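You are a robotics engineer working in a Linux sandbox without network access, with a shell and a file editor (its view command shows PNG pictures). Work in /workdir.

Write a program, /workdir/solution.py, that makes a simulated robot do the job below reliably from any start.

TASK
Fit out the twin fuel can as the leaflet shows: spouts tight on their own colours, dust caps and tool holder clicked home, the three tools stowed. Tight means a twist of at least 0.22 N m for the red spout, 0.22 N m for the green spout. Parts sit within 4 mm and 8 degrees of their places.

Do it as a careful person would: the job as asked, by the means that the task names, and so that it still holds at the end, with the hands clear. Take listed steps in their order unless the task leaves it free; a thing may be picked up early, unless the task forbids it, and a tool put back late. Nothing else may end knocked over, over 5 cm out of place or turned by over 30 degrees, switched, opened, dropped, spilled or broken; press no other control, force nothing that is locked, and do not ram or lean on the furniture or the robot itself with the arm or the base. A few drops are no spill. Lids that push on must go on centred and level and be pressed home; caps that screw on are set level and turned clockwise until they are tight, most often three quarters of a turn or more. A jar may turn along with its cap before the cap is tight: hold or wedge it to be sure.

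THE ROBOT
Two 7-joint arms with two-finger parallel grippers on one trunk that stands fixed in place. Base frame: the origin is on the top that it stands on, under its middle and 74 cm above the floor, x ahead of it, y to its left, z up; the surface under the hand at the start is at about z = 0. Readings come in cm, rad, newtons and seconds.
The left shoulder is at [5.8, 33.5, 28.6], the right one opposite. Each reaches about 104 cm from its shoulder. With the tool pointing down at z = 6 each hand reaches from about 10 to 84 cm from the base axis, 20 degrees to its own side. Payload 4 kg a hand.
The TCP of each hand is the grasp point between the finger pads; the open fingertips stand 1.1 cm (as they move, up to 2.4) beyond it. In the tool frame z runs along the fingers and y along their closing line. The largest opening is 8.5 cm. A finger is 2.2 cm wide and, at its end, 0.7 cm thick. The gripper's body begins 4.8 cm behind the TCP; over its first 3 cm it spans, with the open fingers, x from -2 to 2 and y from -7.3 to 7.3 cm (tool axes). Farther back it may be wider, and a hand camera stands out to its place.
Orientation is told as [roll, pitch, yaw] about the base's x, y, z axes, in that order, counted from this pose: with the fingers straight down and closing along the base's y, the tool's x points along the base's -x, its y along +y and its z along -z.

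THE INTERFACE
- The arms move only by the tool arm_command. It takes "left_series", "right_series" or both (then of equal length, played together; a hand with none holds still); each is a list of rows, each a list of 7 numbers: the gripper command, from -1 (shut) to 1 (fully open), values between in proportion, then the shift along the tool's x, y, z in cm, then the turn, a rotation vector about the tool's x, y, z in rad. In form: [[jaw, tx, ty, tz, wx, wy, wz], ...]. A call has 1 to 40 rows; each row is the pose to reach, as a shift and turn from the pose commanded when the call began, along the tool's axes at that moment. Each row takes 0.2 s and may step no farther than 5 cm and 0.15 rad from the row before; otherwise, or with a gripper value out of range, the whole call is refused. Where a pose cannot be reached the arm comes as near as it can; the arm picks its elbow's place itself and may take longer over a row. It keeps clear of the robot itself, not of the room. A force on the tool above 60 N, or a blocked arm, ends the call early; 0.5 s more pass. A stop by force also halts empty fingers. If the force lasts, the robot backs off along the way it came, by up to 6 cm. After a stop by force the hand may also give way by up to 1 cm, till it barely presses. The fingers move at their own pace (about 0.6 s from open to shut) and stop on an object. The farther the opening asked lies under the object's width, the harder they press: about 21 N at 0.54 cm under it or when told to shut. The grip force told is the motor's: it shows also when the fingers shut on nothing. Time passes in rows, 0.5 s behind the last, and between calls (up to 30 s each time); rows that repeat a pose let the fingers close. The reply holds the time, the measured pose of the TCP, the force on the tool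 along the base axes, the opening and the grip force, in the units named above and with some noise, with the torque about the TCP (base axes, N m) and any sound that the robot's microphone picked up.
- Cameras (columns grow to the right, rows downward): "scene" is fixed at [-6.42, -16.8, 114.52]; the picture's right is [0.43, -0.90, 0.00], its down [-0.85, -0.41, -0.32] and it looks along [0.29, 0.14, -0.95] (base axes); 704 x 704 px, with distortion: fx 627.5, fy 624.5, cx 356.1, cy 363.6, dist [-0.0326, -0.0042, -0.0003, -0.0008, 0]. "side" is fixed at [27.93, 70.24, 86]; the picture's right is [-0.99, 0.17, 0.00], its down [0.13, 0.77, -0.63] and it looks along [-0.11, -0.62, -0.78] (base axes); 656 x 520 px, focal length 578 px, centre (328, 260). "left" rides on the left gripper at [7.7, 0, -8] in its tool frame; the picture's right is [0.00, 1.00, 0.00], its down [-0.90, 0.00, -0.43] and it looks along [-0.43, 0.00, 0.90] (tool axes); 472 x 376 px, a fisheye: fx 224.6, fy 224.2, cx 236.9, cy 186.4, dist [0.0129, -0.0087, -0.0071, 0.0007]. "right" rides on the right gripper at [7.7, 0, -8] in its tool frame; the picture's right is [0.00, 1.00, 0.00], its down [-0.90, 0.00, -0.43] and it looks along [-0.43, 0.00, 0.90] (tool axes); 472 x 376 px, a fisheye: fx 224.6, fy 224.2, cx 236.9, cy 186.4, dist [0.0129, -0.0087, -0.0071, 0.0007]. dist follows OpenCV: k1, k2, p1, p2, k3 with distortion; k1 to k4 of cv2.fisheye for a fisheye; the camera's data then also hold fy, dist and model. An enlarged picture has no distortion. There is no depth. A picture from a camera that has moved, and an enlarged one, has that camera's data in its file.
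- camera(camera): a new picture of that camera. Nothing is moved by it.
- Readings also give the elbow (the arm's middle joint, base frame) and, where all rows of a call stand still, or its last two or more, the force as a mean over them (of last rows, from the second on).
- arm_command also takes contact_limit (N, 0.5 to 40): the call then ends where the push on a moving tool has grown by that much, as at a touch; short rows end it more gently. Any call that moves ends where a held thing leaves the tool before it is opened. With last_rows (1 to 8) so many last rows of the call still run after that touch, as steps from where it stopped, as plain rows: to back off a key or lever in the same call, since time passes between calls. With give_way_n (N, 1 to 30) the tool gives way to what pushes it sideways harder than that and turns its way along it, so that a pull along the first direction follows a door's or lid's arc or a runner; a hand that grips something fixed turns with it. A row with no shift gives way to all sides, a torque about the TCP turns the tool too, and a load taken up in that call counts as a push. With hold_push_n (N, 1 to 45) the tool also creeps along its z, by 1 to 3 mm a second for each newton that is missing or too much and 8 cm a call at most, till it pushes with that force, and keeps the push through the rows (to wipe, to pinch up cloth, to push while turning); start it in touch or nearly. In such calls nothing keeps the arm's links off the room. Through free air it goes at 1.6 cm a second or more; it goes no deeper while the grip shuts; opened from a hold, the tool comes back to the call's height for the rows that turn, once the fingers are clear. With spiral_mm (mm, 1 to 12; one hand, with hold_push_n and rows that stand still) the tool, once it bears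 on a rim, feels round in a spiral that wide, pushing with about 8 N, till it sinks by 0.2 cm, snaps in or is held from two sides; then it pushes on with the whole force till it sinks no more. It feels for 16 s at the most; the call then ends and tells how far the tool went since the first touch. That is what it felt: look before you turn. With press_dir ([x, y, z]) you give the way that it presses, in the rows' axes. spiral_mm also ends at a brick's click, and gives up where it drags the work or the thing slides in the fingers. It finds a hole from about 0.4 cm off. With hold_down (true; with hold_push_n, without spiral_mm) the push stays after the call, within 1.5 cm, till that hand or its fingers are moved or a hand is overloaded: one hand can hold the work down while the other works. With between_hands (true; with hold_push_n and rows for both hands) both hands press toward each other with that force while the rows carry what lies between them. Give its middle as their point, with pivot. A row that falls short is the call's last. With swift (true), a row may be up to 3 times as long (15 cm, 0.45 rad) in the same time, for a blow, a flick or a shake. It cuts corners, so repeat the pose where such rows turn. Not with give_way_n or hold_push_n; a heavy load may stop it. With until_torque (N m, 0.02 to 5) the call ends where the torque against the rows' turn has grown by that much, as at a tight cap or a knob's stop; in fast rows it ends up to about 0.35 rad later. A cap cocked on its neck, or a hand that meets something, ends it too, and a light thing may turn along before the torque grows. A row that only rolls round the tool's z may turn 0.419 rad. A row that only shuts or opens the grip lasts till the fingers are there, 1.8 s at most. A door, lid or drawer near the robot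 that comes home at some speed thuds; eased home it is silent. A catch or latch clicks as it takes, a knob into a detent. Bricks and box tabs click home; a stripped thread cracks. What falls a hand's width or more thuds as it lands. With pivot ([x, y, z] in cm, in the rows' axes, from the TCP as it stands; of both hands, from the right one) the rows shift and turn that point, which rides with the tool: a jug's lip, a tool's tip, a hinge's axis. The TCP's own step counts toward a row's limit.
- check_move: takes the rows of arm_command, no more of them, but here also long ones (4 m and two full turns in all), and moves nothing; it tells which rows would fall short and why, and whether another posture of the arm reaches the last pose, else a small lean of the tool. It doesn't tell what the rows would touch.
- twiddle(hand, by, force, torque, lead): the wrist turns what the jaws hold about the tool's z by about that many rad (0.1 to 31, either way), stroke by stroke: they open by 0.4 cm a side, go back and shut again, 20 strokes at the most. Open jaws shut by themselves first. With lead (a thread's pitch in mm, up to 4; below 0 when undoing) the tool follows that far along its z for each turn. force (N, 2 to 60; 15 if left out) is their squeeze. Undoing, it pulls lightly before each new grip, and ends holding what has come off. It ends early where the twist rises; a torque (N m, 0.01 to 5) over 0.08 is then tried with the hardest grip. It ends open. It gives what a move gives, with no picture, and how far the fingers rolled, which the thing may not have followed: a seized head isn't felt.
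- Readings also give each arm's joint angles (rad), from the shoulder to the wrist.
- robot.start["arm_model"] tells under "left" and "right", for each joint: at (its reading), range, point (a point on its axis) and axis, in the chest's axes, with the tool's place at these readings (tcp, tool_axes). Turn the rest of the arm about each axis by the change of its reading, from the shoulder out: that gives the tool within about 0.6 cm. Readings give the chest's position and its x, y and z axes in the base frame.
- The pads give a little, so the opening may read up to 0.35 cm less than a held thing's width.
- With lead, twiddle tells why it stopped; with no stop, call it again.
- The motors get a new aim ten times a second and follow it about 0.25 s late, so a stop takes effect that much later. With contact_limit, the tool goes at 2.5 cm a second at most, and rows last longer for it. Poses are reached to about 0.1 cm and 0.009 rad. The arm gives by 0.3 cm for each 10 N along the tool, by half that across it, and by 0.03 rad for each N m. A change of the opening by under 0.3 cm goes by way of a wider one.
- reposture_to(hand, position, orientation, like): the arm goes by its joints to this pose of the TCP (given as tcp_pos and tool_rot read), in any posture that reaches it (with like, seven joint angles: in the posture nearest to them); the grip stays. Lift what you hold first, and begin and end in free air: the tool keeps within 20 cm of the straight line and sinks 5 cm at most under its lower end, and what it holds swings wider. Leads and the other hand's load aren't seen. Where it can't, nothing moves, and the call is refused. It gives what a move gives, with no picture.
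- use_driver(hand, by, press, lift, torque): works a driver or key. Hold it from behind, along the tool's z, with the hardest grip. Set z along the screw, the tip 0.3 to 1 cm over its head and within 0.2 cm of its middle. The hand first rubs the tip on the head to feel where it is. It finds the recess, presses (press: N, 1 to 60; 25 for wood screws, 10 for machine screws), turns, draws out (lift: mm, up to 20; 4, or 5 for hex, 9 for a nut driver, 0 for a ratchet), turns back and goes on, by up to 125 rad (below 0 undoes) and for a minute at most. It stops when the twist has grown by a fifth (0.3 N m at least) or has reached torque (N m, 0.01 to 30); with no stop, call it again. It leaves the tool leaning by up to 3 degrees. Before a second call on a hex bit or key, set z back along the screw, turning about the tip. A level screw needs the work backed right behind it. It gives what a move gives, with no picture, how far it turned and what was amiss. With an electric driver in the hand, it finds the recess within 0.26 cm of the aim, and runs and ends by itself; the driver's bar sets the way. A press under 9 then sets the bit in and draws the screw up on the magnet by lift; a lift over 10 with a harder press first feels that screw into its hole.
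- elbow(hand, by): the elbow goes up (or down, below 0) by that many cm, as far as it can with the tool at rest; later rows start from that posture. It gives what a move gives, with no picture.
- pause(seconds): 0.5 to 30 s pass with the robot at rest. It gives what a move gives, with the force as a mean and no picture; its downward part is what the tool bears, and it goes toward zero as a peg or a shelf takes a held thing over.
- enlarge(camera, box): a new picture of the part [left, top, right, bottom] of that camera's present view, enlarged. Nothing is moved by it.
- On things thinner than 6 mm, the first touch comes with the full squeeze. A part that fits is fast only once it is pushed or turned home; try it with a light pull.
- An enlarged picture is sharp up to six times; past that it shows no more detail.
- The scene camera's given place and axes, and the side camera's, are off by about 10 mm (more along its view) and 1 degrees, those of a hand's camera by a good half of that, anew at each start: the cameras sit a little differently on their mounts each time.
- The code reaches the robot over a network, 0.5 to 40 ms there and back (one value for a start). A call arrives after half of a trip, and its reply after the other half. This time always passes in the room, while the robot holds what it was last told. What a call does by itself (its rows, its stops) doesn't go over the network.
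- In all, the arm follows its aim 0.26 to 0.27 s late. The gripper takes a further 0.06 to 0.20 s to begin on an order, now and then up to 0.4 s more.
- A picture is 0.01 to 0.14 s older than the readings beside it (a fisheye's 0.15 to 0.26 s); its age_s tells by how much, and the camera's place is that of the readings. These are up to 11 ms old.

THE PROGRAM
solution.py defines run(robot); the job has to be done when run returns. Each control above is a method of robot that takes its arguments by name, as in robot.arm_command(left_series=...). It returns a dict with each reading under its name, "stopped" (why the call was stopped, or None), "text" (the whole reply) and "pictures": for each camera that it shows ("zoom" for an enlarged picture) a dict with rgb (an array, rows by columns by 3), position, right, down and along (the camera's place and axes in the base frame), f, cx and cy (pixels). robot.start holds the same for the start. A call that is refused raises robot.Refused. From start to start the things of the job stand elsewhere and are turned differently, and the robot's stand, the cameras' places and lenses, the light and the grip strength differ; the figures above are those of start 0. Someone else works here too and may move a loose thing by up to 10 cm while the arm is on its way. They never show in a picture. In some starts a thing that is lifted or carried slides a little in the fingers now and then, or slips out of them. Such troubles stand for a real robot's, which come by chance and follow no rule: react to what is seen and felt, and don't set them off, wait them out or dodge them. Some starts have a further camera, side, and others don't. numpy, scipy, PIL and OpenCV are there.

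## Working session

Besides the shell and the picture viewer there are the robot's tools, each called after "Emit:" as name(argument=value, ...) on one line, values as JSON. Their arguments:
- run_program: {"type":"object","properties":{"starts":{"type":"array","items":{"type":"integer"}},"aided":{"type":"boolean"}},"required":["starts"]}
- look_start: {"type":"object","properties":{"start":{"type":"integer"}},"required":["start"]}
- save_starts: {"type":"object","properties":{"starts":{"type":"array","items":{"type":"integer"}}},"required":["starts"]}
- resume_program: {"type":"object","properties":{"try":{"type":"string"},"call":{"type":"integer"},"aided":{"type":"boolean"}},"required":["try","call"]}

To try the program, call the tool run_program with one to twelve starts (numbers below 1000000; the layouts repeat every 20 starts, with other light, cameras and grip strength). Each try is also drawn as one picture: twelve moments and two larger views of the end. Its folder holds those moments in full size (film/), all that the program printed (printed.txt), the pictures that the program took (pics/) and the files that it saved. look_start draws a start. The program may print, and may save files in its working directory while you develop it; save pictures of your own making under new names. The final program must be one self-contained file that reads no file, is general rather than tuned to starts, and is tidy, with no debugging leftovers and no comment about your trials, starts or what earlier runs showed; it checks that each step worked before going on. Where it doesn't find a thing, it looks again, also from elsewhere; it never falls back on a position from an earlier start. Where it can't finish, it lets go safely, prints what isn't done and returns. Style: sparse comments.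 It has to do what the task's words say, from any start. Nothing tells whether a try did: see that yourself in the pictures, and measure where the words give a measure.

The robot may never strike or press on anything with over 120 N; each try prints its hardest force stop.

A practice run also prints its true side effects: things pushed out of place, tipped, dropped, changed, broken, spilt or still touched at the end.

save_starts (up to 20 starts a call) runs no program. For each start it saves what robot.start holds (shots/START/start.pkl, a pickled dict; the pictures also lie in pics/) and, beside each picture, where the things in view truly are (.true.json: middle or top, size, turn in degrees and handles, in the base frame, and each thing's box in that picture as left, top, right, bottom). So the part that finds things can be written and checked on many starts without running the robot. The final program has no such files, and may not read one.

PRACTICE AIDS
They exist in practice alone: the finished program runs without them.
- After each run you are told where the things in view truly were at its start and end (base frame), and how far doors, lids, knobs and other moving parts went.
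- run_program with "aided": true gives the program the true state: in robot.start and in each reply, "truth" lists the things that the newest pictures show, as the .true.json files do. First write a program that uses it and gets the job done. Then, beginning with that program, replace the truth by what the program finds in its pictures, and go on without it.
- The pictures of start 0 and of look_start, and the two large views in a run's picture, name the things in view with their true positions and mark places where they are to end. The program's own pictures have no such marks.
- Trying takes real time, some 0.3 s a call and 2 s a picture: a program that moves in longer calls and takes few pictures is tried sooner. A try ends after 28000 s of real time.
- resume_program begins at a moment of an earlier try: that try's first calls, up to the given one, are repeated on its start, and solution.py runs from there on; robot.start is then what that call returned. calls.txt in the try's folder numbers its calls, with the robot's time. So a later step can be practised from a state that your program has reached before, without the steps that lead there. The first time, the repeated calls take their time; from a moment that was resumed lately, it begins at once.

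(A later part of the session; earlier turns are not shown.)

```bash
cd /workdir && awk '/install spout of the green/{f=1} /install dust cap of the red/{f=0} f' runs/035_start103/log.txt | grep -v twist | tail -22 | sed -E 's/^ *([0-9]+) +[0-9]+ +[0-9]+/\1/; s/the commanded pose now.*//' | cut -c1-175; echo; for f in runs/035_*/log.txt; do echo $f $(grep -E 'fit[0-9]+ can' $f | tail -n +8 | sed -E 's/.*fit([0-9]+) can v([0-9]+) sup ([0-9.]+).*err \[(.*)\].*/\1 \3 \4/' | awk '{if (($5>1.3||$5<-1.3)|| $3*$3+$4*$4>0.09) printf "[%s s%s %s %s %s] ", $1,$2,$3,$4,$5}'); done
```

```text
625    roll -> None r [29.78  8.51 25.54] tilt 0 F[-1.3 -1.6  7. ] T[-0.07  0.04  0.03] gap 2.44 q7 -2.16 held [29.83  8.49 17.97] tilt 0.3
628    roll -> None r [29.8   8.44 25.41] tilt 0 F[-0.6  0.4 -0.5] T[-0.03 -0.04  0.01] gap 3.58 q7 2.03
631    take r [29.76  8.46 25.58] tilt 0 F[-0.13  0.66  0.23] T[0.03 0.01 0.03] gap 2.4 q7 2.03 held [29.75  8.47 17.97] tilt 0.0 grip 24.8
633    roll -> None r [29.82  8.48 25.3 ] tilt 1 F[-1.9 -2.   7.5] T[0.03 0.03 0.01] gap 2.4 q7 -2.13 held [29.88  8.54 17.69] tilt 0.8
636    roll -> None r [29.87  8.42 25.11] tilt 0 F[ 0.2  0.7 -0.1] T[ 0.    0.   -0.04] gap 3.68 q7 1.99
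641    take r [29.78  8.47 25.3 ] tilt 0 F[-0.22 -0.08  0.13] T[-0.01  0.03 -0.02] gap 2.33 q7 2.00 held [29.73  8.47 17.71] tilt 0.0 grip 25.4
644    roll -> None r [29.81  8.48 25.05] tilt 0 F[ 0.3 -0.4  8.3] T[-0.11  0.09  0.04] gap 2.33 q7 -1.97 held [29.89  8.48 17.46] tilt 0.6
647    roll -> None r [29.77  8.4  24.9 ] tilt 0 F[-0.2  0.5  0.2] T[0.01 0.03 0.01] gap 3.63 q7 2.00
654    take r [29.76  8.46 25.1 ] tilt 0 F[-0.03  0.19  0.23] T[-0.02  0.02  0.  ] gap 2.39 q7 2.01 held [29.74  8.47 17.45] tilt 0.0 grip 24.6
656     arm_command ['stopped in row 11 (right hand): the torque grew by the amount asked; the commanded pose is now the measured one']
656    roll -> stopped in row 11 (right hand): the torq r [29.77  8.49 25.  ] tilt 0 F[-1.2 -0.2  0. ] T[ 0.04 -0.01 -0.06] gap 2.39 q7 1.21 held [29.78  8.49 17.35] tilt 0.2
659    let_go right
659   tighten spout of the green side
666     fit143 spout of the g v1 sup 0.82 n 240 mid [29.83  8.58 22.48] tilt 0.3  moved 0.27 err [0.03 0.08 0.08] true tilt 0 yaw -51.0
666     fit144 spout of the g v1 sup 0.82 n 237 mid [29.82  8.57 22.47] tilt 0.4  moved 0.01 err [0.02 0.07 0.07] true tilt 0 yaw -51.0
674    take l [30.32  9.36 20.22] tilt 45 F[0.06 0.02 0.38] T[-0.08 -0.12  0.19] gap 4.98 q7 -1.05 held [29.86  8.61 17.48] tilt 0.4 grip 25.0
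695    let_go left
695   glance left spout of the green side
697     fit145 can v2 sup 0.89 n 1153 mid [33.93  0.17 10.8 ] tilt 0.0 x 111 z -41 moved 0.02 err [-0.01  0.01 -0.2 ] true tilt 0 yaw 111.0
697    fit146 spout of the g v2 sup 0.87 n 476 mid [29.89  8.5  22.42] tilt 0.9  moved 0.12 err [-0.01 -0.    0.02] true tilt 0 yaw -58.0
697    sits True [0.1  0.05 0.03] rot [-0.01  0.9  -0.  ]
697  SNAP 697 dust cap of the red side

runs/035_start100/log.txt
runs/035_start101/log.txt
runs/035_start103/log.txt [167 s0.77 -1.04 -0.48 7.07] [170 s0.72 -1.06 -0.47 7.12] [171 s0.75 -1.07 -0.43 7.12]
runs/035_start105/log.txt
runs/035_start107/log.txt
runs/035_start110/log.txt
runs/035_start111/log.txt
runs/035_start113/log.txt
runs/035_start115/log.txt
runs/035_start116/log.txt
runs/035_start117/log.txt
runs/035_start118/log.txt
```

```bash
cd /workdir && ls && wc -l src/*.py && cat dev/build.py && cat src/10_geometry.py
```

```text
dev
pics
runs
shots
solution.py
src
start0
   135 src/10_geometry.py
   275 src/20_shapes.py
   163 src/30_arms.py
   356 src/40_vision.py
   242 src/50_hands.py
   148 src/60_plans.py
   303 src/65_scout.py
   695 src/70_job.py
  2317 total
import sys, glob
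parts = sorted(glob.glob('/workdir/src/*.py')) + sys.argv[1:]
text = ''.join(open(p).read().rstrip('\n') + '\n\n\n' for p in parts).rstrip('\n') + '\n'
open('/workdir/solution.py', 'w').write(text)
print(len(text.split('\n')), 'lines')
"""Fits out the twin fuel can in the leaflet's order: sealing rings, strainers,
spouts, dust caps, tool holder, tools. Lengths are in cm, poses are 4 x 4."""
import functools
import itertools

import cv2
import numpy as np
from scipy.ndimage import gaussian_filter1d
from scipy.spatial.transform import Rotation

DOWN = np.diag([-1.0, 1.0, -1.0, 1.0])
STILL = np.eye(4)[None]
inv = np.linalg.inv
norm = np.linalg.norm


class Trouble(Exception):
    """A step did not go as planned."""


class Refusal(Trouble):
    """The robot refused a call."""


class NoWay(Trouble):
    """An arm finds no free way to a posture."""


class Slipped(Trouble):
    """The thing is no longer in the fingers."""


# ---------------------------------------------------------------- geometry

def shift(x=0.0, y=0.0, z=0.0):
    x, y, z = np.broadcast_arrays(x, y, z)
    pose = np.tile(np.eye(4), x.shape + (1, 1))
    pose[..., :3, 3] = np.stack([x, y, z], -1)
    return pose


def turn(axis, angle):
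    angle = np.asarray(angle, float)
    i, j = {"x": (1, 2), "y": (2, 0), "z": (0, 1)}[axis]
    pose = np.tile(np.eye(4), angle.shape + (1, 1))
    pose[..., i, i] = pose[..., j, j] = np.cos(angle)
    pose[..., j, i] = np.sin(angle)
    pose[..., i, j] = -np.sin(angle)
    return pose


def turn_about(frame, angle):
    """Turns about the frame's z axis."""
    return frame @ turn("z", angle) @ inv(frame)


def motion(vector):
    """Pose from a shift and a rotation vector, six numbers."""
    vector = np.asarray(vector, float)
    pose = shift(vector[..., 0], vector[..., 1], vector[..., 2])
    rotation = Rotation.from_rotvec(vector[..., 3:].reshape(-1, 3)).as_matrix()
    pose[..., :3, :3] = rotation.reshape(vector.shape[:-1] + (3, 3))
    return pose


def vector_of(pose):
    return np.r_[pose[:3, 3], Rotation.from_matrix(pose[:3, :3]).as_rotvec()]


def compose(*stacks):
    """Every product of one pose from each stack."""
    return functools.reduce(lambda a, b: (a[:, None] @ b).reshape(-1, 4, 4), stacks)


def carry(pose, points):
    """Points (n, 3) through one pose or a stack of poses."""
    return points @ np.swapaxes(pose[..., :3, :3], -1, -2) + pose[..., None, :3, 3]


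def angle_between(a, b):
    return np.arccos(np.clip(np.dot(a, b) / norm(a) / norm(b), -1, 1))


def tilt_of(pose):
    return np.arccos(np.clip(pose[2, 2], -1, 1))


def wrap(angle):
    return (angle + np.pi) % (2 * np.pi) - np.pi


def ring_of(count):
    return np.arange(count) * 2 * np.pi / count


def grid(*axes):
    return np.stack(np.meshgrid(*axes, indexing="ij"), -1).reshape(-1, len(axes))


def span(reach, step):
    count = int(round(reach / step))
    return np.arange(-count, count + 1) * step


def aligned(pose, goal):
    """The goal's place and z axis, reached from pose by the least turn."""
    axis = np.cross(pose[:3, 2], goal[:3, 2])
    angle = angle_between(pose[:3, 2], goal[:3, 2])
    result = motion(np.r_[0, 0, 0, axis / max(norm(axis), 1e-9) * angle]) @ pose
    result[:3, 3] = goal[:3, 3]
    return result


def block(x, y, z, radius=0.0):
    """A solid: centre, half sizes and the radius of its upright corners."""
    low, high = np.array([x, y, z], float).T
    return np.r_[(low + high) / 2, (high - low) / 2 - [radius, radius, 0], radius]


def post(radius, z, x=0.0, y=0.0):
    return block((x - radius, x + radius), (y - radius, y + radius), z, radius)


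def solid_distance(solids, points):
    """Signed distance from points (..., 3) to the nearest of the solids."""
    best = np.full(points.shape[:-1], np.inf)
    for solid in solids:
        x, y, z = np.moveaxis(np.abs(points - solid[:3]) - solid[3:6], -1, 0)
        flat = np.hypot(np.maximum(x, 0), np.maximum(y, 0)) + np.minimum(np.maximum(x, y), 0)
        flat -= solid[6]
        outside = np.hypot(np.maximum(flat, 0), np.maximum(z, 0))
        best = np.minimum(best, outside + np.minimum(np.maximum(flat, z), 0))
    return best
```

```bash
cd /workdir && cat src/20_shapes.py src/30_arms.py
```

```text
# ---------------------------------------------------------------- shapes

def circle(radius, z, x=0.0, y=0.0, step=0.22):
    """An edge is a list of rows: a point and the edge's direction there."""
    a = ring_of(max(16, int(2 * np.pi * radius / step)))
    return np.c_[x + radius * np.cos(a), y + radius * np.sin(a), z + 0 * a,
                 -np.sin(a), np.cos(a), 0 * a]


def line(start, end, step=0.22):
    start, along = np.array(start, float), np.subtract(end, start)
    count = max(2, int(norm(along) / step))
    share = (np.arange(count)[:, None] + 0.5) / count
    return np.c_[start + share * along, np.tile(along / norm(along), (count, 1))]


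def polyline(corners, step=0.22):
    return np.vstack([line(a, b, step) for a, b in zip(corners, corners[1:])])


def rectangle(x, y, z, step=0.22):
    return polyline([(x[i], y[j], z) for i, j in ((0, 0), (1, 0), (1, 1), (0, 1), (0, 0))], step)


def carry_edges(pose, rows):
    return np.c_[carry(pose, rows[:, :3]), rows[:, 3:] @ pose[:3, :3].T]


def flanks(low, high, eye, step):
    """Outline of a cone about z, given by two (radius, z), as seen from eye."""
    (r0, z0), (r1, z1) = low, high
    cosine = (r0 + (r1 - r0) / (z1 - z0) * (eye[2] - z0)) / max(np.hypot(*eye[:2]), 1e-6)
    if abs(cosine) > 0.9:
        return np.zeros((0, 6))
    sides = np.arctan2(eye[1], eye[0]) + np.array([1, -1]) * np.arccos(cosine)
    return np.vstack([line((r0 * np.cos(a), r0 * np.sin(a), z0),
                           (r1 * np.cos(a), r1 * np.sin(a), z1), step) for a in sides])


def rod(start, end, radius):
    """A cylinder as a cone with its own frame."""
    along = np.subtract(end, start)
    mount = shift(*start) @ turn("z", np.arctan2(along[1], along[0]))
    mount = mount @ turn("y", angle_between(along, (0, 0, 1)))
    return (radius, 0), (radius, norm(along)), mount, 0.4 if norm(along) > 3 else 0.2


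def hull_of(solid):
    rim = solid[6] * np.c_[np.cos(ring_of(12)), np.sin(ring_of(12)), np.zeros(12)]
    return (solid[:3] + solid[3:6] * grid(*[(-1, 1)] * 3)[:, None] + rim).reshape(-1, 3)


class Shape:
    """Solids for keeping clear of a thing, edges for finding it in pictures."""

    def __init__(self, solids, edges=(), cones=(), body=None, profile=()):
        self.solids = np.array(solids)
        self.fixed_edges = np.vstack([np.zeros((0, 6)), *edges])
        self.outline = np.vstack([self.fixed_edges, *(circle(*each) for each in profile)])[:, :3]
        self.cones = cones
        self.body = body
        self.round = bool(profile)
        reach = self.solids[:, 3:6] + np.outer(self.solids[:, 6], [1, 1, 0])
        self.low = (self.solids[:, :3] - reach).min(0)
        self.high = (self.solids[:, :3] + reach).max(0)
        self.middle = (self.low + self.high) / 2
        self.corners = grid(*zip(self.low, self.high))
        self.hulls = [hull_of(solid) for solid in self.solids]

    def edges(self, eye):
        rows = [self.fixed_edges]
        for low, high, mount, step in self.cones:
            rows.append(carry_edges(mount, flanks(low, high, carry(inv(mount), eye[None])[0], step)))
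        return np.vstack(rows)

    def contains(self, points):
        if self.body:
            return self.body(points)
        return solid_distance(self.solids, points) < -0.015

    def balls(self):
        """Balls (x, y, z, radius) that cover the solids."""
        balls = []
        for solid in self.solids:
            half = solid[3:6] + [solid[6], solid[6], 0]
            radius = np.clip(half.min(), 0.6, 1.6)
            inner = np.maximum(half - radius, 0)
            axes = [np.linspace(-h, h, int(np.ceil(1.5 * h / radius)) + 1) for h in inner]
            centres = grid(*axes) + solid[:3]
            centres = centres[solid_distance([solid], centres) < 0.1 - 0.6 * min(radius, half.min())]
            balls.append(np.c_[centres, np.full(len(centres), 1.1 * radius)])
        return np.vstack(balls)


def lathe(profile, circles, solids, bore=0.0, skip=(), steps=(0.22, 0.22)):
    """A turned part from its outer profile of (radius, z)."""
    radii, heights = np.array(profile, float).T

    def body(points):
        radius = np.hypot(points[..., 0], points[..., 1])
        outer = np.interp(points[..., 2], heights, radii, left=0, right=0)
        return (radius < outer - 0.015) & (radius > bore + 0.015)

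    cones = [(a, b, np.eye(4), steps[1]) for a, b in zip(profile, profile[1:])
             if b[1] - a[1] > 0.5 and a not in skip]
    return Shape(solids, [circle(*c, step=steps[0]) for c in circles], cones, body, profile)


HALVES = {"red": (-13.24, 1.655), "green": (4.51, 13.22)}
NECK_X = {"red": -9.2, "green": 9.2}
FLANGE_TOP, NECK_TOP, RAIL_TOP = 16.7, 19.2, 15.2
HOLDER_SEAT = shift(0, -9.6, 8.5)
HOLDER_TOP = 9.8


def can_shape():
    side, top, round_ = 6.74, 16.0, 1.34
    solids = [block(x, (-side, side), (0, top), round_) for x in HALVES.values()]
    solids += [block((-3.3, 4.85), (-6.93, 5), (1, 15.1)),
               block((-4.8, 4.2), (1.1, 3.1), (15, 21.6), 0.9),
               block((-1.5, 1.5), (-7.93, -7.58), (8.5, 14.2)),
               block((-1.0, 1.0), (-7.93, -7.58), (8.5, RAIL_TOP)),
               block((-2.2, 2.2), (-8.6, -6.9), (7.75, 8.5))]
    edges = [polyline([(-1.5, -7.93, 8.5), (-1.5, -7.93, 14.2), (-1.03, -7.93, RAIL_TOP),
                       (1.03, -7.93, RAIL_TOP), (1.5, -7.93, 14.2), (1.5, -7.93, 8.5)]),
             line((-1, -7.6, RAIL_TOP), (1, -7.6, RAIL_TOP)),
             line((-3.2, -6.93, 15.1), (4.7, -6.93, 15.1))]
    cones, cores, bores = [], [], []
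    y, z = side - round_, top - round_
    for low, high in np.add(list(HALVES.values()), (round_, -round_)):
        cores.append(block((low, high), (-y, y), (0, z)))
        rim = [(low, -y, z), (high, -y, z), (high, y, z), (low, y, z)]
        for corner, following in zip(rim, rim[1:] + rim):
            cones += [rod(corner, following, round_), rod(corner, (*corner[:2], 4), round_)]
    for x in NECK_X.values():
        solids += [post(2.75, (16, FLANGE_TOP), x), post(1.87, (16, NECK_TOP), x)]
        bores.append(post(1.6, (16, NECK_TOP + 1), x))
        edges += [circle(r, z, x) for r, z in
                  ((1.6, NECK_TOP), (1.85, NECK_TOP), (2.75, FLANGE_TOP), (2.75, 16))]
        cones.append(rod((x, 0, 17.4), (x, 0, 18.8), 1.95))

    def body(points):
        inner = np.minimum(solid_distance(cores, points) - round_, solid_distance(solids[2:], points))
        return (inner < -0.015) & (solid_distance(bores, points) > 0.015)

    return Shape(solids, edges, cones, body)


def holder_shape():
    top = HOLDER_TOP
    solids = [block((-6, 6), (-1.59, 1.59), (0, top))]
    edges = [rectangle((-6, 6), (-1.59, 1.59), top), rectangle((-6, 6), (-1.59, 1.59), 0, 0.4),
             rectangle((-2.74, 2.74), (-1.17, 1.17), top),
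             circle(0.75, top, -4.5), circle(1.13, top, 4.5)]
    for side in (-1, 1):
        solids.append(block(sorted((side, 2 * side)), (1.5, 2.48), (0, 6.93)))
        edges += [line((6 * side, y, 0), (6 * side, y, top), 0.3) for y in (-1.59, 1.59)]
        edges += [line((x * side, 2.48, 0), (x * side, 2.48, 6.93), 0.4) for x in (0.97, 2.0)]
        edges.append(polyline([(2 * side, 1.6, 6.93), (2 * side, 2.48, 6.93), (side, 2.48, 6.93)]))
    return Shape(solids, edges)


def wedge_shape():
    heights, halves = (0, 8, 11), (0.14, 1.07, 1.07)
    edges = [polyline([(x, side * y, z) for y, z in zip(halves, heights)])
             for x in (-2.59, 2.59) for side in (-1, 1)]
    edges += [rectangle((-2.59, 2.59), (-y, y), z) for y, z in ((0.14, 0), (1.07, 11))]

    def body(points):
        half = np.interp(points[..., 2], heights, halves, left=0, right=0)
        return (np.abs(points[..., 0]) < 2.57) & (np.abs(points[..., 1]) < half - 0.015)

    return Shape([block((-2.6, 2.6), (-0.6, 0.6), (0, 4)),
                  block((-2.6, 2.6), (-1.1, 1.1), (4, 11))], edges, body=body)


SPANNER_HEAD = 15.03


def spanner_shape():
    blade = np.array([(0.305, 0.05, 0), (0.375, 0.185, 1.34), (0.345, 0.305, 2.08)])
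    edges = [polyline(list(blade * (x, y, 1)), 0.12) for x in (-1, 1) for y in (-1, 1)]
    edges.append(line((-0.3, 0, 0), (0.3, 0, 0), 0.08))
    for radius, ends in ((1.08, (-3.385, -1.0)), (0.92, (2.38, 0.7))):
        hexagon = [(radius * np.sin(a), SPANNER_HEAD + radius * np.cos(a))
                   for a in np.arange(7) * np.pi / 3]
        edges += [polyline([(x, *corner) for corner in hexagon], 0.25) for x in ends]
        edges += [line((ends[0], *corner), (ends[1], *corner), 0.3) for corner in hexagon[1:]]

    def body(points):
        x, y, z = np.moveaxis(points, -1, 0)
        socket = np.interp(x, (-3.385, -1.0, -0.9, 0.6, 0.7, 2.38),
                           (1.06, 1.06, 0.83, 0.83, 0.9, 0.9), left=0, right=0)
        head = np.maximum(np.abs(y) / 0.866, 0.577 * np.abs(y) + np.abs(z - SPANNER_HEAD)) < socket
        shaft = (np.hypot(x, y) < 0.36) & (z > 2.08) & (z < SPANNER_HEAD)
        width, depth = (np.interp(z, blade[:, 2], half, left=0, right=0) for half in blade.T[:2])
        return head | shaft | (np.abs(x) < width - 0.015) & (np.abs(y) < depth - 0.015)

    return Shape([post(0.4, (0, 14)), block((-3.4, 2.4), (-1.1, 1.1), (14, 16.1))],
                 edges, [rod((0, 0, 2.08), (0, 0, 14.2), 0.38)], body)


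def tray_shape(x, y, height, rests):
    """A tray of half sizes x and y; its y runs away from the robot."""
    solids = [block((-x, x), (-y, y), (0, 0.4)), *rests]
    for side in (-1, 1):
        solids.append(block((-x, x), sorted((side * y, side * (y - 0.5))), (0, height)))
        solids.append(block(sorted((side * x, side * (x - 0.5))), (-y, y), (0, height)))
    edges = [line((1.5 - x, side * y, height), (x - 1.5, side * y, height), 0.8) for side in (-1, 1)]
    edges += [line((side * x, 1.5 - y, height), (side * x, y - 1.5, height), 0.8) for side in (-1, 1)]
    return Shape(solids, edges)


def leaflet_shape():
    solids = [block((-21, 21), (0.58 * z - 9.7, 9.7), (0, z + 2.65)) for z in np.arange(10) * 2.65]
    edges = [line((-21, y, z), (21, y, z), 1.0)
             for y, z in ((-9.6, 0.3), (-5.1, 8.9), (-0.5, 16.4), (5.6, 26.5))]
    edges += [line((x, -9.6, 0.3), (x, 5.6, 26.5), 0.6) for x in (-21, 21)]
    return Shape(solids, edges, body=lambda points: points[..., 1] > 0.58 * points[..., 2] - 9)


WALL = Shape([block((-150, 150), (0, 30), (0, 29)), block((-150, 150), (-4, 30), (26, 29)),
              block((-150, 150), (4, 30), (0, 150))],
             [line((-40, y, z), (10, y, z), 1.0) for y, z in ((-0.1, 0), (-4.03, 26), (-4.03, 29))])
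LEAFLET = leaflet_shape()
CAN = can_shape()
HOLDER = holder_shape()
WEDGE = wedge_shape()
SPANNER = spanner_shape()
RING = lathe([(2.6, 0), (2.6, 0.6)], [(r, z) for r in (2.08, 2.595) for z in (0.02, 0.58)],
             [post(2.6, (0, 0.6))], bore=2.08)
STRAINER = lathe([(1.25, 0), (1.4, 2.84), (1.9, 2.85), (1.9, 3.57)],
                 [(1.9, 2.85), (1.9, 3.56), (1.337, 3.6)],
                 [post(1.4, (0, 2.85)), post(1.9, (2.85, 3.6))], skip=[(1.25, 0)])
SPOUT = lathe([(2.45, 0), (2.45, 3.05), (1.05, 4.92), (0.95, 8.15), (1.25, 8.16), (1.25, 8.45),
               (0.85, 8.46), (0.85, 9.85), (0.7, 10)],
              [(2.45, 0), (2.44, 3.07), (1.25, 8.16), (1.25, 8.45), (0.85, 9.85), (0.55, 10)],
              [post(2.5, (0, 3.6)), post(1.7, (3.6, 4.6)), post(1.2, (4.6, 8.45)),
               post(0.85, (8.45, 10))])
CAP = lathe([(1.25, 0), (1.25, 2), (1.05, 2.2)], [(0.88, 0), (1.25, 0), (1.25, 2), (1.05, 2.2)],
            [post(1.25, (0, 2.2))])
CRAYON = lathe(*[[(0.5, 0), (0.785, 0.4), (0.785, 10.4), (0.7, 10.5)]] * 2,
               [post(0.8, (0, 10.5))], steps=(0.13, 0.3))
BLUE_TRAY = tray_shape(10, 14.5, 1.2, [
    block((x - 2.9, x + 2.9), (y - 0.25, y + 0.25), (0, 1.2))
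    for x in (-4.2, 4.2) for y in (-10.05, -7.75)])
TOOL_TRAY = tray_shape(12.3, 14.5, 1.6, [
    block((-8.6, -4.6), (-1.4, -0.8), (0, 1.2)),
    *(block((-1.05, 1.45), (y - 0.35, y + 0.35), (0, 2)) for y in (-10.05, -4.35)),
    *(block((4, 9.2), (y - 0.3, y + 0.3), (0, 1.4)) for y in (-10.15, -4.3))])


class Thing:
    """Something on the table. A fitted part has a seat on the can and rides with it."""

    def __init__(self, name, shape, colour=None, pose=None):
        self.name, self.shape, self.colour, self.pose = name, shape, colour, pose
        self.seat = self.last_place = None
        self.riders = []

    def put(self, pose):
        if self.pose is not None:
            self.last_place = self.middle()
        self.pose = pose
        for rider in self.riders:
            rider.put(None if pose is None else pose @ rider.seat)

    def middle(self, pose=None):
        return carry(self.pose if pose is None else pose, self.shape.middle[None])[0]

    def edges(self, eye):
        rows = [self.shape.edges(eye)]
        for rider in self.riders:
            rows.append(carry_edges(rider.seat, rider.edges(carry(inv(rider.seat), eye[None])[0])))
        return np.vstack(rows)
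# ---------------------------------------------------------------- arm model

UPPER_ARM, FOREARM, WRIST = 42.08, 31.43, 30.95
JOINT_LOW = np.array([-3.054, -2.199, -3.054, 0.035, -3.054, -2.042, -3.054])
JOINT_HIGH = np.array([3.054, 2.199, 3.054, 2.531, 3.054, 2.042, 3.054])
SWIVELS = span(1.4, 0.35)
OPEN = 8.5


def spin(axis, angle):
    return turn(axis, angle)[..., :3, :3]


def shoulder_of(side):
    return np.array([6.0, 33.0 * side, 28.57])


def forward(side, joints):
    """Elbow, wrist and tool pose at these joint angles."""
    q = np.moveaxis(joints, -1, 0)
    upper = spin("z", -side * q[0]) @ spin("y", q[1])
    fore = upper @ spin("z", side * q[2]) @ spin("y", q[3])
    elbow = shoulder_of(side) + upper @ [0, 1.18 * side, UPPER_ARM]
    wrist = elbow + fore @ [0, -1.3 * side, FOREARM]
    tool = turn("z", side * q[6] + np.pi)
    tool[..., :3, :3] = fore @ spin("z", side * q[4]) @ spin("y", q[5]) @ tool[..., :3, :3]
    tool[..., :3, 3] = wrist + WRIST * tool[..., :3, 2]
    return elbow, wrist, tool


def postures(side, poses):
    """Joint angles (pose, posture, 7) for each elbow place and branch; nan where too far."""
    aim = (poses[:, :3, 3] - WRIST * poses[:, :3, 2] - shoulder_of(side))[:, None]
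    swivel = SWIVELS[:, None]
    found = []
    for flip in (1, -1):
        wrist = aim
        for _ in range(3):
            reach = norm(wrist, axis=-1, keepdims=True)
            out = wrist / reach
            up = [0, 0, 1] - out * out[..., 2:]
            up /= norm(up, axis=-1, keepdims=True)
            cosine = (reach ** 2 - UPPER_ARM ** 2 - FOREARM ** 2) / (2 * UPPER_ARM * FOREARM)
            bend = np.arccos(np.clip(cosine, -1, 1))
            rise = np.arctan2(FOREARM * np.sin(bend), UPPER_ARM + FOREARM * np.cos(bend))
            link = np.cos(rise) * out + np.sin(rise) * (
                np.cos(swivel) * up + np.sin(swivel) * np.cross(out, up))
            first = np.arctan2(flip * link[..., 1], flip * link[..., 0])
            second = flip * np.arccos(np.clip(link[..., 2], -1, 1))
            upper = spin("z", first) @ spin("y", second)
            rest = np.einsum("...ji,...j->...i", upper, wrist - UPPER_ARM * link)
            third = np.arctan2(rest[..., 1], rest[..., 0])
            fore = upper @ spin("z", third) @ spin("y", bend[..., 0])
            wrist = aim - side * (1.18 * upper[..., 1] - 1.3 * fore[..., 1])
        m = np.swapaxes(fore, -1, -2) @ poses[:, None, :3, :3]
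        for sign in (1, -1):
            found.append(np.stack([
                -side * first, second, side * third, bend[..., 0],
                side * np.arctan2(sign * m[..., 1, 2], sign * m[..., 0, 2]),
                sign * np.arccos(np.clip(m[..., 2, 2], -1, 1)),
                side * np.arctan2(-sign * m[..., 2, 1], sign * m[..., 2, 0])], -1))
    return np.concatenate(found, 1)


def strain(side, joints):
    """How awkward the postures given by postures() are; inf at a joint's limit."""
    slack = np.minimum(joints - JOINT_LOW, JOINT_HIGH - joints)
    slack[..., 3] = np.minimum(slack[..., 3], joints[..., 3] - 0.3)
    cost = 8 * (np.maximum(0.45 - slack, 0) ** 2).sum(-1)
    cost += 4 * np.maximum(0.35 - np.abs(joints[..., 5]), 0) ** 2
    cost += 0.5 * np.tile(side * SWIVELS + 0.25, 4) ** 2
    cost += 0.3 * (joints[..., 1] < 0) + 0.3 * (joints[..., 5] < 0)
    return np.where(slack.min(-1) > 0.08, cost, np.inf)


def fingertip(gap):
    """How far the fingertips stand beyond the TCP."""
    return np.sqrt(32.66 - (gap / 2 - 0.6) ** 2) - 3.28


def finger_balls(gap):
    tip, pad = fingertip(gap), gap / 2
    joint = np.array([0, pad + 2.5, tip - 5.3, 1.4])
    knuckle = np.array([0, 5.7 + 0.8 * gap / OPEN, -6.55 - 2.65 * gap / OPEN, 1.4])
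    balls = [(x, pad + 0.35, tip - 0.35, 0.35) for x in (-0.72, -0.25, 0.25, 0.72)]
    balls += [(x, pad + 0.68, tip - back, 0.68) for x in (-0.45, 0.45) for back in (1.1, 2, 2.9)]
    balls += [(x, pad + 1.0, tip - 4.3, 1.0) for x in (-0.9, 0.9)]
    balls = np.array(balls + [joint, (joint + knuckle) / 2, knuckle])
    return np.vstack([balls, balls * [1, -1, 1, 1]])


PALM_BALLS = np.array([(0, y, -7.0, 2.2) for y in (-2.6, 0, 2.6)])
HOUSING_BALLS = np.array(
    [(0, 0, -10.5, 4.4), (0, 0, -14.5, 4.6), (-4.0, 0, -10.5, 2.8), (8.4, 0, -10.2, 3.0),
     (5.0, 0, -10.8, 2.2), (4.8, -2.5, -15.2, 3.3), (4.8, 2.5, -15.2, 3.3)]
    + [(0, 0, -back, 5.6) for back in (19, 23, 27)])


def gripper_balls(gap):
    return np.vstack([finger_balls(gap), PALM_BALLS, HOUSING_BALLS])


def placed(poses, balls):
    centres = carry(poses, balls[:, :3])
    return np.concatenate([centres, np.broadcast_to(balls[:, 3:], centres.shape[:-1] + (1,))], -1)


def link_balls(start, end, shares, radius):
    centres = start[..., None, :] + np.array(shares)[:, None] * (end - start)[..., None, :]
    return np.concatenate([centres, np.full(centres.shape[:-1] + (1,), radius)], -1)


def arm_balls(side, joints):
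    """Balls over the upper arm and the forearm, and the tool's pose."""
    elbow, wrist, tool = forward(side, joints)
    return (link_balls(shoulder_of(side), elbow, np.linspace(0.4, 1, 6), 6.5),
            link_balls(elbow, wrist, np.linspace(0.15, 1, 7), 6.2), tool)


def gap_between(a, b):
    """Least distance between two sets of balls (..., n, 4) and (..., m, 4)."""
    squares = ((a[..., :, None, :3] ** 2).sum(-1) + (b[..., None, :, :3] ** 2).sum(-1)
               - 2 * a[..., :3] @ np.swapaxes(b[..., :3], -1, -2))
    distance = np.sqrt(np.maximum(squares, 0)) - a[..., :, None, 3] - b[..., None, :, 3]
    return distance.min((-1, -2))


TRUNK = Shape([post(5.2, (0, 5.5)), post(4, (0, 9)), block((-14, 7.8), (-3, 3), (8.5, 11.4)),
               *(post(3, (z, z + 6), 2 - 0.36 * z) for z in range(11, 55, 6)),
               block((-35, -2), (-14, 14), (55, 90)),
               post(5.5, (0, 34), 6, 33), post(5.5, (0, 34), 6, -33)])
TRAVEL_FLOOR = 10.0
UNSEEN = Shape([block((12, 100), (-70, 70), (0, 22)), block((56, 100), (-70, 70), (0, 29)),
                block((65, 100), (-70, 70), (0, 150))])


class Room:
    """What stands where, and how far balls keep from it."""

    def __init__(self):
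        self.trunk = Thing("trunk", TRUNK, pose=np.eye(4))
        self.things = [self.trunk]

    def add(self, *description):
        self.things.append(Thing(*description))
        return self.things[-1]

    def placed(self, without=()):
        return [thing for thing in self.things if thing.pose is not None and thing not in without]

    def clearance(self, balls, without=(), horizon=4.0, floor=0.0):
        centres, radii = balls[..., :3], balls[..., 3]
        x, y, z = np.moveaxis(centres, -1, 0)
        free = np.minimum.reduce([z - floor, x + 30, 85 - np.abs(y)]) - radii
        for thing in self.placed(without):
            shape = thing.shape
            local = (centres - thing.pose[:3, 3]) @ thing.pose[:3, :3]
            outside = np.maximum(shape.low - local, local - shape.high).max(-1)
            near = outside - radii < np.minimum(free, horizon)
            if near.any():
                distance = solid_distance(shape.solids, local[near]) - radii[near]
                free[near] = np.minimum(free[near], distance)
        return np.minimum(free.min(-1), horizon)
```

```bash
cd /workdir && cat src/40_vision.py
```

```text
# ---------------------------------------------------------------- pictures

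def camera_pose(picture):
    u, _, vt = np.linalg.svd(np.c_[picture["right"], picture["down"], picture["along"]])
    pose = shift(*picture["position"])
    pose[:3, :3] = u @ vt
    return pose


class Lens:
    """A hand's fisheye camera; error is how far it sits off its given place on the tool."""

    def __init__(self, picture):
        self.size = picture["rgb"].shape[1::-1]
        self.focal = np.array([picture["f"], picture["fy"]])
        self.centre = np.array([picture["cx"], picture["cy"]])
        self.dist = np.array(picture["dist"])
        self.nominal = None
        self.error = np.zeros(6)

    def pose(self):
        return self.nominal @ motion(self.error)

    def pixels(self, points):
        local = carry(inv(self.pose()), points)
        radius = np.maximum(norm(local[:, :2], axis=1), 1e-9)
        angle = np.minimum(np.arctan2(radius, local[:, 2]), 1.2)
        bent = angle * np.polyval(np.r_[self.dist[::-1], 1], angle ** 2)
        return self.centre + self.focal * local[:, :2] * (bent / radius)[:, None]


def sample(image, pixels):
    return cv2.remap(image, pixels.astype(np.float32), None, cv2.INTER_LINEAR)


def ramp(value, low, high):
    return np.clip((value - low) / (high - low), 0, 1)


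def edge_field(image, blur):
    """Direction of the edges as a doubled angle, of length near one at a clear edge."""
    image = cv2.GaussianBlur(image, (0, 0), blur)
    dx, dy = (cv2.Sobel(image, -1, *order) * ((blur + 0.5) / 3.2) for order in ((1, 0), (0, 1)))
    third = np.full((1, 3), 1 / 3)
    xx, yy, xy = (cv2.transform(a * b, third) for a, b in ((dx, dx), (dy, dy), (dx, dy)))
    return (np.dstack([xx - yy, 2 * xy]) / (xx + yy + 150)[..., None]).astype(np.float32)


class View:
    """An enlarged picture of a hand's camera."""

    def __init__(self, picture, lens, robot_balls, carried):
        self.image = cv2.GaussianBlur(picture["rgb"].astype(np.float32), (0, 0), 0.7)
        self.size = np.array(self.image.shape[1::-1])
        self.focal = picture["f"]
        self.centre = np.array([picture["cx"], picture["cy"]])
        self.given = camera_pose(picture)
        self.lens, self.robot_balls, self.carried = lens, robot_balls, carried

    def pose(self):
        return self.given @ motion(self.lens.error)

    def eye(self):
        return self.pose()[:3, 3]

    def pixels(self, points, camera=None):
        camera = self.pose() if camera is None else camera
        local = (points - camera[:3, 3]) @ camera[:3, :3]
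        return self.centre + self.focal * local[..., :2] / np.maximum(local[..., 2:], 0.5)

    def inside(self, pixels):
        return ((pixels > 4) & (pixels < self.size - 5)).all(-1)

    def scale(self, points):
        """Pixels to the cm at these points."""
        camera = self.pose()
        return self.focal / np.maximum((points - camera[:3, 3]) @ camera[:3, 2], 0.5)

    def normals(self, poses, rows):
        """Where the rows of an edge lie in the picture, and the direction across them."""
        pixels = self.pixels(carry(poses, rows[:, :3]))
        along = self.pixels(carry(poses, rows[:, :3] + 0.01 * rows[:, 3:])) - pixels
        along /= norm(along, axis=-1, keepdims=True) + 1e-9
        return pixels, along[..., ::-1] * [1, -1]

    def tint(self, colour):
        """How much each pixel looks like the colour, 0 to 1."""
        levels = self.image.reshape(-1, 3)[::7]
        dull = levels[np.ptp(levels, axis=1) < 0.3 * levels.max(1)]
        grey = np.median(dull if len(dull) > 500 else levels, 0) + 1
        red, green, blue = np.moveaxis((self.image + 4) / (grey + 4), -1, 0)
        most, least = np.maximum.reduce([red, green, blue]), np.minimum.reduce([red, green, blue])
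        patch = np.ones((int(self.focal / 14) | 1,) * 2)
        if colour == "red":
            value = ramp(1 - green / red, 0.15, 0.4) * ramp((green - blue) / red, 0.22, 0.12)
        elif colour == "green":
            value = ramp(1 - np.maximum(red, blue) / green, 0.04, 0.16)
        elif colour == "blue":
            value = ramp(1 - red / blue, 0.15, 0.4) * ramp(1 - green / blue, 0.03, 0.15)
        elif colour == "orange":
            value = np.maximum(ramp(green / red, 0.9, 0.8) * ramp((green - blue) / red, 0.08, 0.16),
                               ramp(blue / green, 0.76, 0.66) * ramp(red / green, 0.85, 0.93))
        elif colour == "beige":
            value = ramp(1 - blue / red, 0.08, 0.16) * ramp(green / red, 0.8, 0.88)
        elif colour == "white":
            value = ramp(least / cv2.morphologyEx(least, cv2.MORPH_OPEN, patch), 1.1, 1.5)
        else:
            value = ramp(most / cv2.morphologyEx(most, cv2.MORPH_CLOSE, patch), 0.85, 0.55)
        return value.astype(np.float32)

    def open_pixels(self, things):
        """One where neither the robot nor these things are in the picture."""
        mask = np.ones(self.size[::-1], np.float32)
        camera = self.pose()
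        poses = {thing: thing.pose for thing in things} | self.carried
        hulls = [carry(pose, corners) for thing, pose in poses.items() for corners in thing.shape.hulls]
        hulls += [ball[:3] + ball[3] * BALL for ball in self.robot_balls]
        for points in hulls:
            points = points[(points - camera[:3, 3]) @ camera[:3, 2] > 1]
            if len(points):
                pixels = np.clip(self.pixels(points, camera), -3000, 3000)
                cv2.fillConvexPoly(mask, cv2.convexHull(np.rint(pixels).astype(np.int32)), 0)
        return cv2.erode(mask, np.ones((3, 3)))

    def nearest_edges(self, pixels, normals, reach):
        """How far along each normal an edge lies, and how clear it is."""
        steps = span(reach + 3, 0.5)
        lines = pixels[:, None] + normals[:, None] * steps[:, None]
        along = (normals[:, ::-1] * [1, -1])[:, None]
        strips = np.array([sample(self.image, lines + k * along) for k in (-2, -1, 0, 1, 2)])
        slope = norm(gaussian_filter1d(strips.mean(0), 1.3, axis=1, order=1), axis=2)
        before, here, after = slope[:, :-2], slope[:, 1:-1], slope[:, 2:]
        peak = (here > before) & (here >= after) & (np.abs(steps[1:-1]) <= reach)
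        worth = peak * here / (here + 4) * np.exp(-(steps[1:-1] / reach) ** 2)
        best = np.arange(len(pixels)), worth.argmax(1)
        before, here, after = before[best], here[best], after[best]
        offset = steps[1:-1][best[1]] + 0.25 * (before - after) / (before - 2 * here + after - 1e-6)
        askew = norm(gaussian_filter1d(strips[4] - strips[0], 1.3, axis=1)[:, 1:-1][best], axis=1)
        clear = peak[best] * ramp(here, 0.7, 2.5) * ramp(askew / (8 * here + 1e-6), 0.9, 0.5)
        return np.where(peak[best], offset, 0), clear


# ---------------------------------------------------------------- finding

BALL = np.array([p / norm(p) for p in grid(*[(-1, 0, 1)] * 3) if p.any()])
SIGHT = np.r_[np.arange(0.1, 1.5, 0.08), np.arange(1.5, 6, 0.25), np.arange(6, 30, 0.6)]


def in_sight(points, eye, poses):
    """Which of the points the eye sees past the things at their poses."""
    length = norm(eye - points, axis=1, keepdims=True)
    ways = points[:, None] + (eye - points)[:, None] * np.minimum(SIGHT / length, 1)[..., None]
    seen = np.ones(len(points), bool)
    for thing, pose in poses.items():
        local = carry(inv(pose), ways)
        near = ((local > thing.shape.low) & (local < thing.shape.high)).all(-1) & seen[:, None]
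        if near.any():
            near[near] = thing.shape.contains(local[near])
            seen &= ~near.any(1)
    return seen


def visible_edges(room, thing, pose, view):
    """Rows of the thing's edges that the view would show with the thing at this pose."""
    eye = view.eye()
    rows = thing.edges(carry(inv(pose), eye[None])[0])
    rows = rows[view.inside(view.pixels(carry(pose, rows[:, :3])))]
    points = carry(pose, rows[:, :3])
    length = norm(eye - points, axis=1, keepdims=True)
    rays = (eye - points) / length
    seen = np.abs(((rows[:, 3:] @ pose[:3, :3].T) * rays).sum(1)) < 0.97
    offsets = view.robot_balls[:, :3] - points[:, None]
    ahead = np.clip((offsets * rays[:, None]).sum(-1), 0, length)
    seen &= (norm(offsets - ahead[..., None] * rays[:, None], axis=-1)
             > view.robot_balls[:, 3] + 0.05).all(1)
    poses = {other: other.pose for other in room.placed() if other.shape is not UNSEEN}
    poses |= view.carried | {thing: pose} | {rider: pose @ rider.seat for rider in thing.riders}
    return rows[seen][in_sight(points[seen], eye, poses)]


def edge_scores(view, rows, poses, step, mask=1.0):
    """For each pose, the sum of how well the picture's edges agree with the rows."""
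    blur = 0.45 * step * np.median(view.scale(carry(poses[len(poses) // 2], rows[:, :3])))
    field = edge_field(view.image, float(np.clip(blur, 0.5, 8))) * np.atleast_3d(mask)
    scores = []
    for part in np.array_split(poses, len(poses) // 2000 + 1):
        pixels, normals = view.normals(part, rows)
        x, y = np.moveaxis(normals, -1, 0)
        values = sample(field, pixels)
        scores.append((values[..., 0] * (x * x - y * y) + values[..., 1] * 2 * x * y).sum(1))
    return np.concatenate(scores)


def favourite(room, thing, views, poses, step):
    """The pose that the edges favour; all lie within sight of the middle one."""
    scores = -1e-6 * np.abs(np.arange(len(poses)) - len(poses) // 2)
    for view in views:
        rows = visible_edges(room, thing, poses[len(poses) // 2], view)
        if len(rows) > 5:
            every = len(rows) // 120 + 1
            scores += every * edge_scores(view, rows[::every], poses, step)
    return poses[scores.argmax()]


def nudges(centre, reach, step, turns=(0.0,), lifts=(0.0,)):
    """Shifts, and turns about an upright axis through the centre."""
    x, y, z, yaw = grid(span(reach, step), span(reach, step), lifts, turns).T
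    return shift(*(centre + np.c_[x, y, z]).T) @ turn("z", yaw) @ shift(*-centre)


class Fit:
    """A thing's pose drawn onto the edges in the views, from a guess.

    spread is how far each of the six numbers of a motion in frame may stray from pose. With lens
    that lens is fitted too, helped by hints: the pose that each view alone suggests. support tells
    which share of the edges was found in place, doubt what stays unsure of the six numbers.
    """

    def __init__(self, room, thing, views, pose, frame, spread, guess=None, reach=0.3,
                 lens=None, hints=()):
        self.start, self.frame, self.lens = pose, frame, lens
        self.pose = pose if guess is None else guess
        self.spread = np.r_[spread, np.repeat([1.0, 0.015], 3) if lens else []]
        self.values = np.r_[vector_of(inv(frame) @ self.pose @ inv(pose) @ frame),
                            lens.error if lens else []]
        if hints:
            self.solve([self.hinted(room, thing, *pair) for pair in zip(views, hints)])
        for share in (1, 0.7, 0.5, 0.35, 0.2, 0.15):
            if share in (1, 0.35):
                rows = [visible_edges(room, thing, self.pose, view) for view in views]
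            self.solve([self.matched(*pair, share * reach) for pair in zip(views, rows)])
        matches = [self.matched(*pair, 0.06) for pair in zip(views, rows)]
        self.count = sum(map(len, rows))
        self.support = sum(match[-1].sum() for match in matches) / (self.count + 10)

    def hinted(self, room, thing, view, pose):
        rows = visible_edges(room, thing, pose, view)
        pixels, normals = view.normals(pose, rows)
        return view, rows, pixels, normals, np.full(len(rows), 8.0), np.ones(len(rows))

    def matched(self, view, rows, reach):
        pixels, normals = view.normals(self.pose, rows)
        if not len(rows):
            return view, rows, pixels, normals, np.ones(0), np.ones(0)
        scale = np.median(view.scale(carry(self.pose, rows[:, :3])))
        offset, clear = view.nearest_edges(pixels, normals, np.clip(reach * scale, 1.5, 30))
        noise = np.full(len(rows), np.hypot(0.4, (0.01 + 0.15 * reach) * scale))
        return view, rows, pixels + offset[:, None] * normals, normals, noise, clear

    def pose_at(self, values):
        return self.frame @ motion(values[:6]) @ inv(self.frame) @ self.start

    def misses(self, matches, values):
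        pose, result = self.pose_at(values), []
        for view, rows, pixels, normals, noise, _ in matches:
            camera = view.given @ motion(values[6:] if view.lens is self.lens else view.lens.error)
            miss = view.pixels(carry(pose, rows[:, :3]), camera) - pixels
            result.append((miss * normals).sum(1) / noise)
        return np.concatenate(result)

    def solve(self, matches):
        clear = np.concatenate([match[-1] for match in matches])
        misses = self.misses(matches, self.values)
        slopes = np.array([self.misses(matches, self.values + nudge) - misses
                           for nudge in 1e-4 * np.eye(len(self.values))]).T / 1e-4
        change = np.zeros(len(self.values))
        for width in (9, 4, 2, 2):
            weighted = slopes.T * 0.25 * clear / (1 + (misses + slopes @ change) ** 2 / width) ** 1.5
            normal = weighted @ slopes + np.diag(self.spread ** -2.0)
            change = -np.linalg.solve(normal, weighted @ misses + self.values / self.spread ** 2)
        self.values = self.values + change
        self.doubt = np.sqrt(np.diag(inv(normal)))[:6]
        self.pose = self.pose_at(self.values)
        if self.lens:
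            self.lens.error = self.values[6:]


CELL = 0.4
CELLS = np.dstack(np.meshgrid(38 + span(42, CELL), span(58, CELL), indexing="ij"))


class Hull:
    """Where in space wide views agree on a colour or on edges, layer by layer."""

    def __init__(self, views, hiding):
        self.views = views
        self.masks = [view.open_pixels(hiding) for view in views]
        self.tints, self.layers = {}, {}

    def layer(self, cue, z):
        """For each cell at this height the views' mean times a weight, and that weight."""
        if (cue, z) not in self.layers:
            points, total = np.dstack([CELLS, np.full(CELLS.shape[:2], z)]), 0
            for view, mask in zip(self.views, self.masks):
                pixels = view.pixels(points).astype(np.float32)
                if cue == "edges":
                    level = sample(view.image, cv2.resize(pixels, None, fx=2, fy=2))
                    values = cv2.resize(edge_field(level, 0.5), None, fx=0.5, fy=0.5)
                else:
                    if (cue, view) not in self.tints:
                        self.tints[cue, view] = view.tint(cue)
                    values = sample(self.tints[cue, view], pixels)
                total += np.dstack([values, np.ones_like(pixels[..., 0])]) * sample(mask, pixels)[..., None]
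            mean, weight = total[..., :-1] / (total[..., -1:] + 0.2), np.minimum(total[..., -1:], 2)
            self.layers[cue, z] = np.dstack([weight * (mean if cue == "edges" else mean ** 2), weight + 0.1])
        return self.layers[cue, z]

    def colour_scores(self, colour, shape, pose):
        """Agreement within the shape less that round it, with the pose shifted to each cell."""
        corners = carry(pose, shape.corners)
        axis = span(np.abs(corners[:, :2]).max() + 1.2, CELL)
        low, high = corners[:, 2].min(), corners[:, 2].max()
        count = int(np.clip((high - low) / 0.9, 1, 5))
        sums = 0
        for z in np.round(low + (np.arange(count) + 0.5) / count * (high - low), 1):
            points = carry(inv(pose), grid(axis, axis, [z]))
            inner = shape.contains(points).reshape(len(axis), -1).astype(np.float32)
            outer = cv2.dilate(inner, np.ones((5, 5))) - inner
            sums += np.array([cv2.filter2D(self.layer(colour, z), -1, kernel,
                                           borderType=cv2.BORDER_CONSTANT) for kernel in (inner, outer)])
        within, around = sums[..., 0] / (sums[..., 1] + 1)
        return within - around

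    def edge_scores(self, shape, pose):
        """Agreement with the level edges that the shape shows from above."""
        eye = carry(inv(pose), carry(pose, shape.middle[None]) + [0, 0, 50])[0]
        rows = shape.edges(eye)
        rays = (eye - rows[:, :3]) / norm(eye - rows[:, :3], axis=1, keepdims=True)
        rows = rows[~shape.contains(rows[:, None, :3] + rays[:, None] * SIGHT[:, None]).any(1)]
        rows = carry_edges(pose, rows)
        rows = rows[(np.abs(rows[:, 5]) < 0.5) & (rows[:, 2] > rows[:, 2].max() - 3)]
        margin = int(np.abs(rows[:, :2]).max() / CELL) + 2
        padded, total = {}, 0
        for x, y, z, along_x, along_y, _ in rows[::len(rows) // 70 + 1]:
            z = round(round(z / CELL) * CELL, 1)
            if z not in padded:
                padded[z] = np.pad(self.layer("edges", z), [(margin, margin)] * 2 + [(0, 0)])
            i, j = margin + round(x / CELL), margin + round(y / CELL)
            mix = np.float32([[along_x ** 2 - along_y ** 2, -2 * along_x * along_y, 0], [0, 0, 1]])
            total += cv2.transform(padded[z][i:i + len(CELLS), j:j + CELLS.shape[1]], mix)
        return total[..., 0] / (total[..., 1] + 0.3 * min(len(rows), 70))

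    def candidates(self, cues, poses, count):
        """The best few places by the cues, each a shape with a colour or "edges", and their scores."""
        scores = np.ones((len(poses), *CELLS.shape[:2]), np.float32)
        for score, pose in zip(scores, poses):
            for cue, shape in cues:
                value = (self.edge_scores(shape, pose) if cue == "edges"
                         else self.colour_scores(cue, shape, pose))
                score *= np.maximum(value, 0) ** (1 / len(cues))
        best, found = scores.max(0), []
        for _ in range(count):
            i, j = np.unravel_index(best.argmax(), best.shape)
            found.append((best[i, j], shift(*CELLS[i, j]) @ poses[scores[:, i, j].argmax()]))
            cv2.circle(best, (int(j), int(i)), 7, -1.0, -1)
        return found
```

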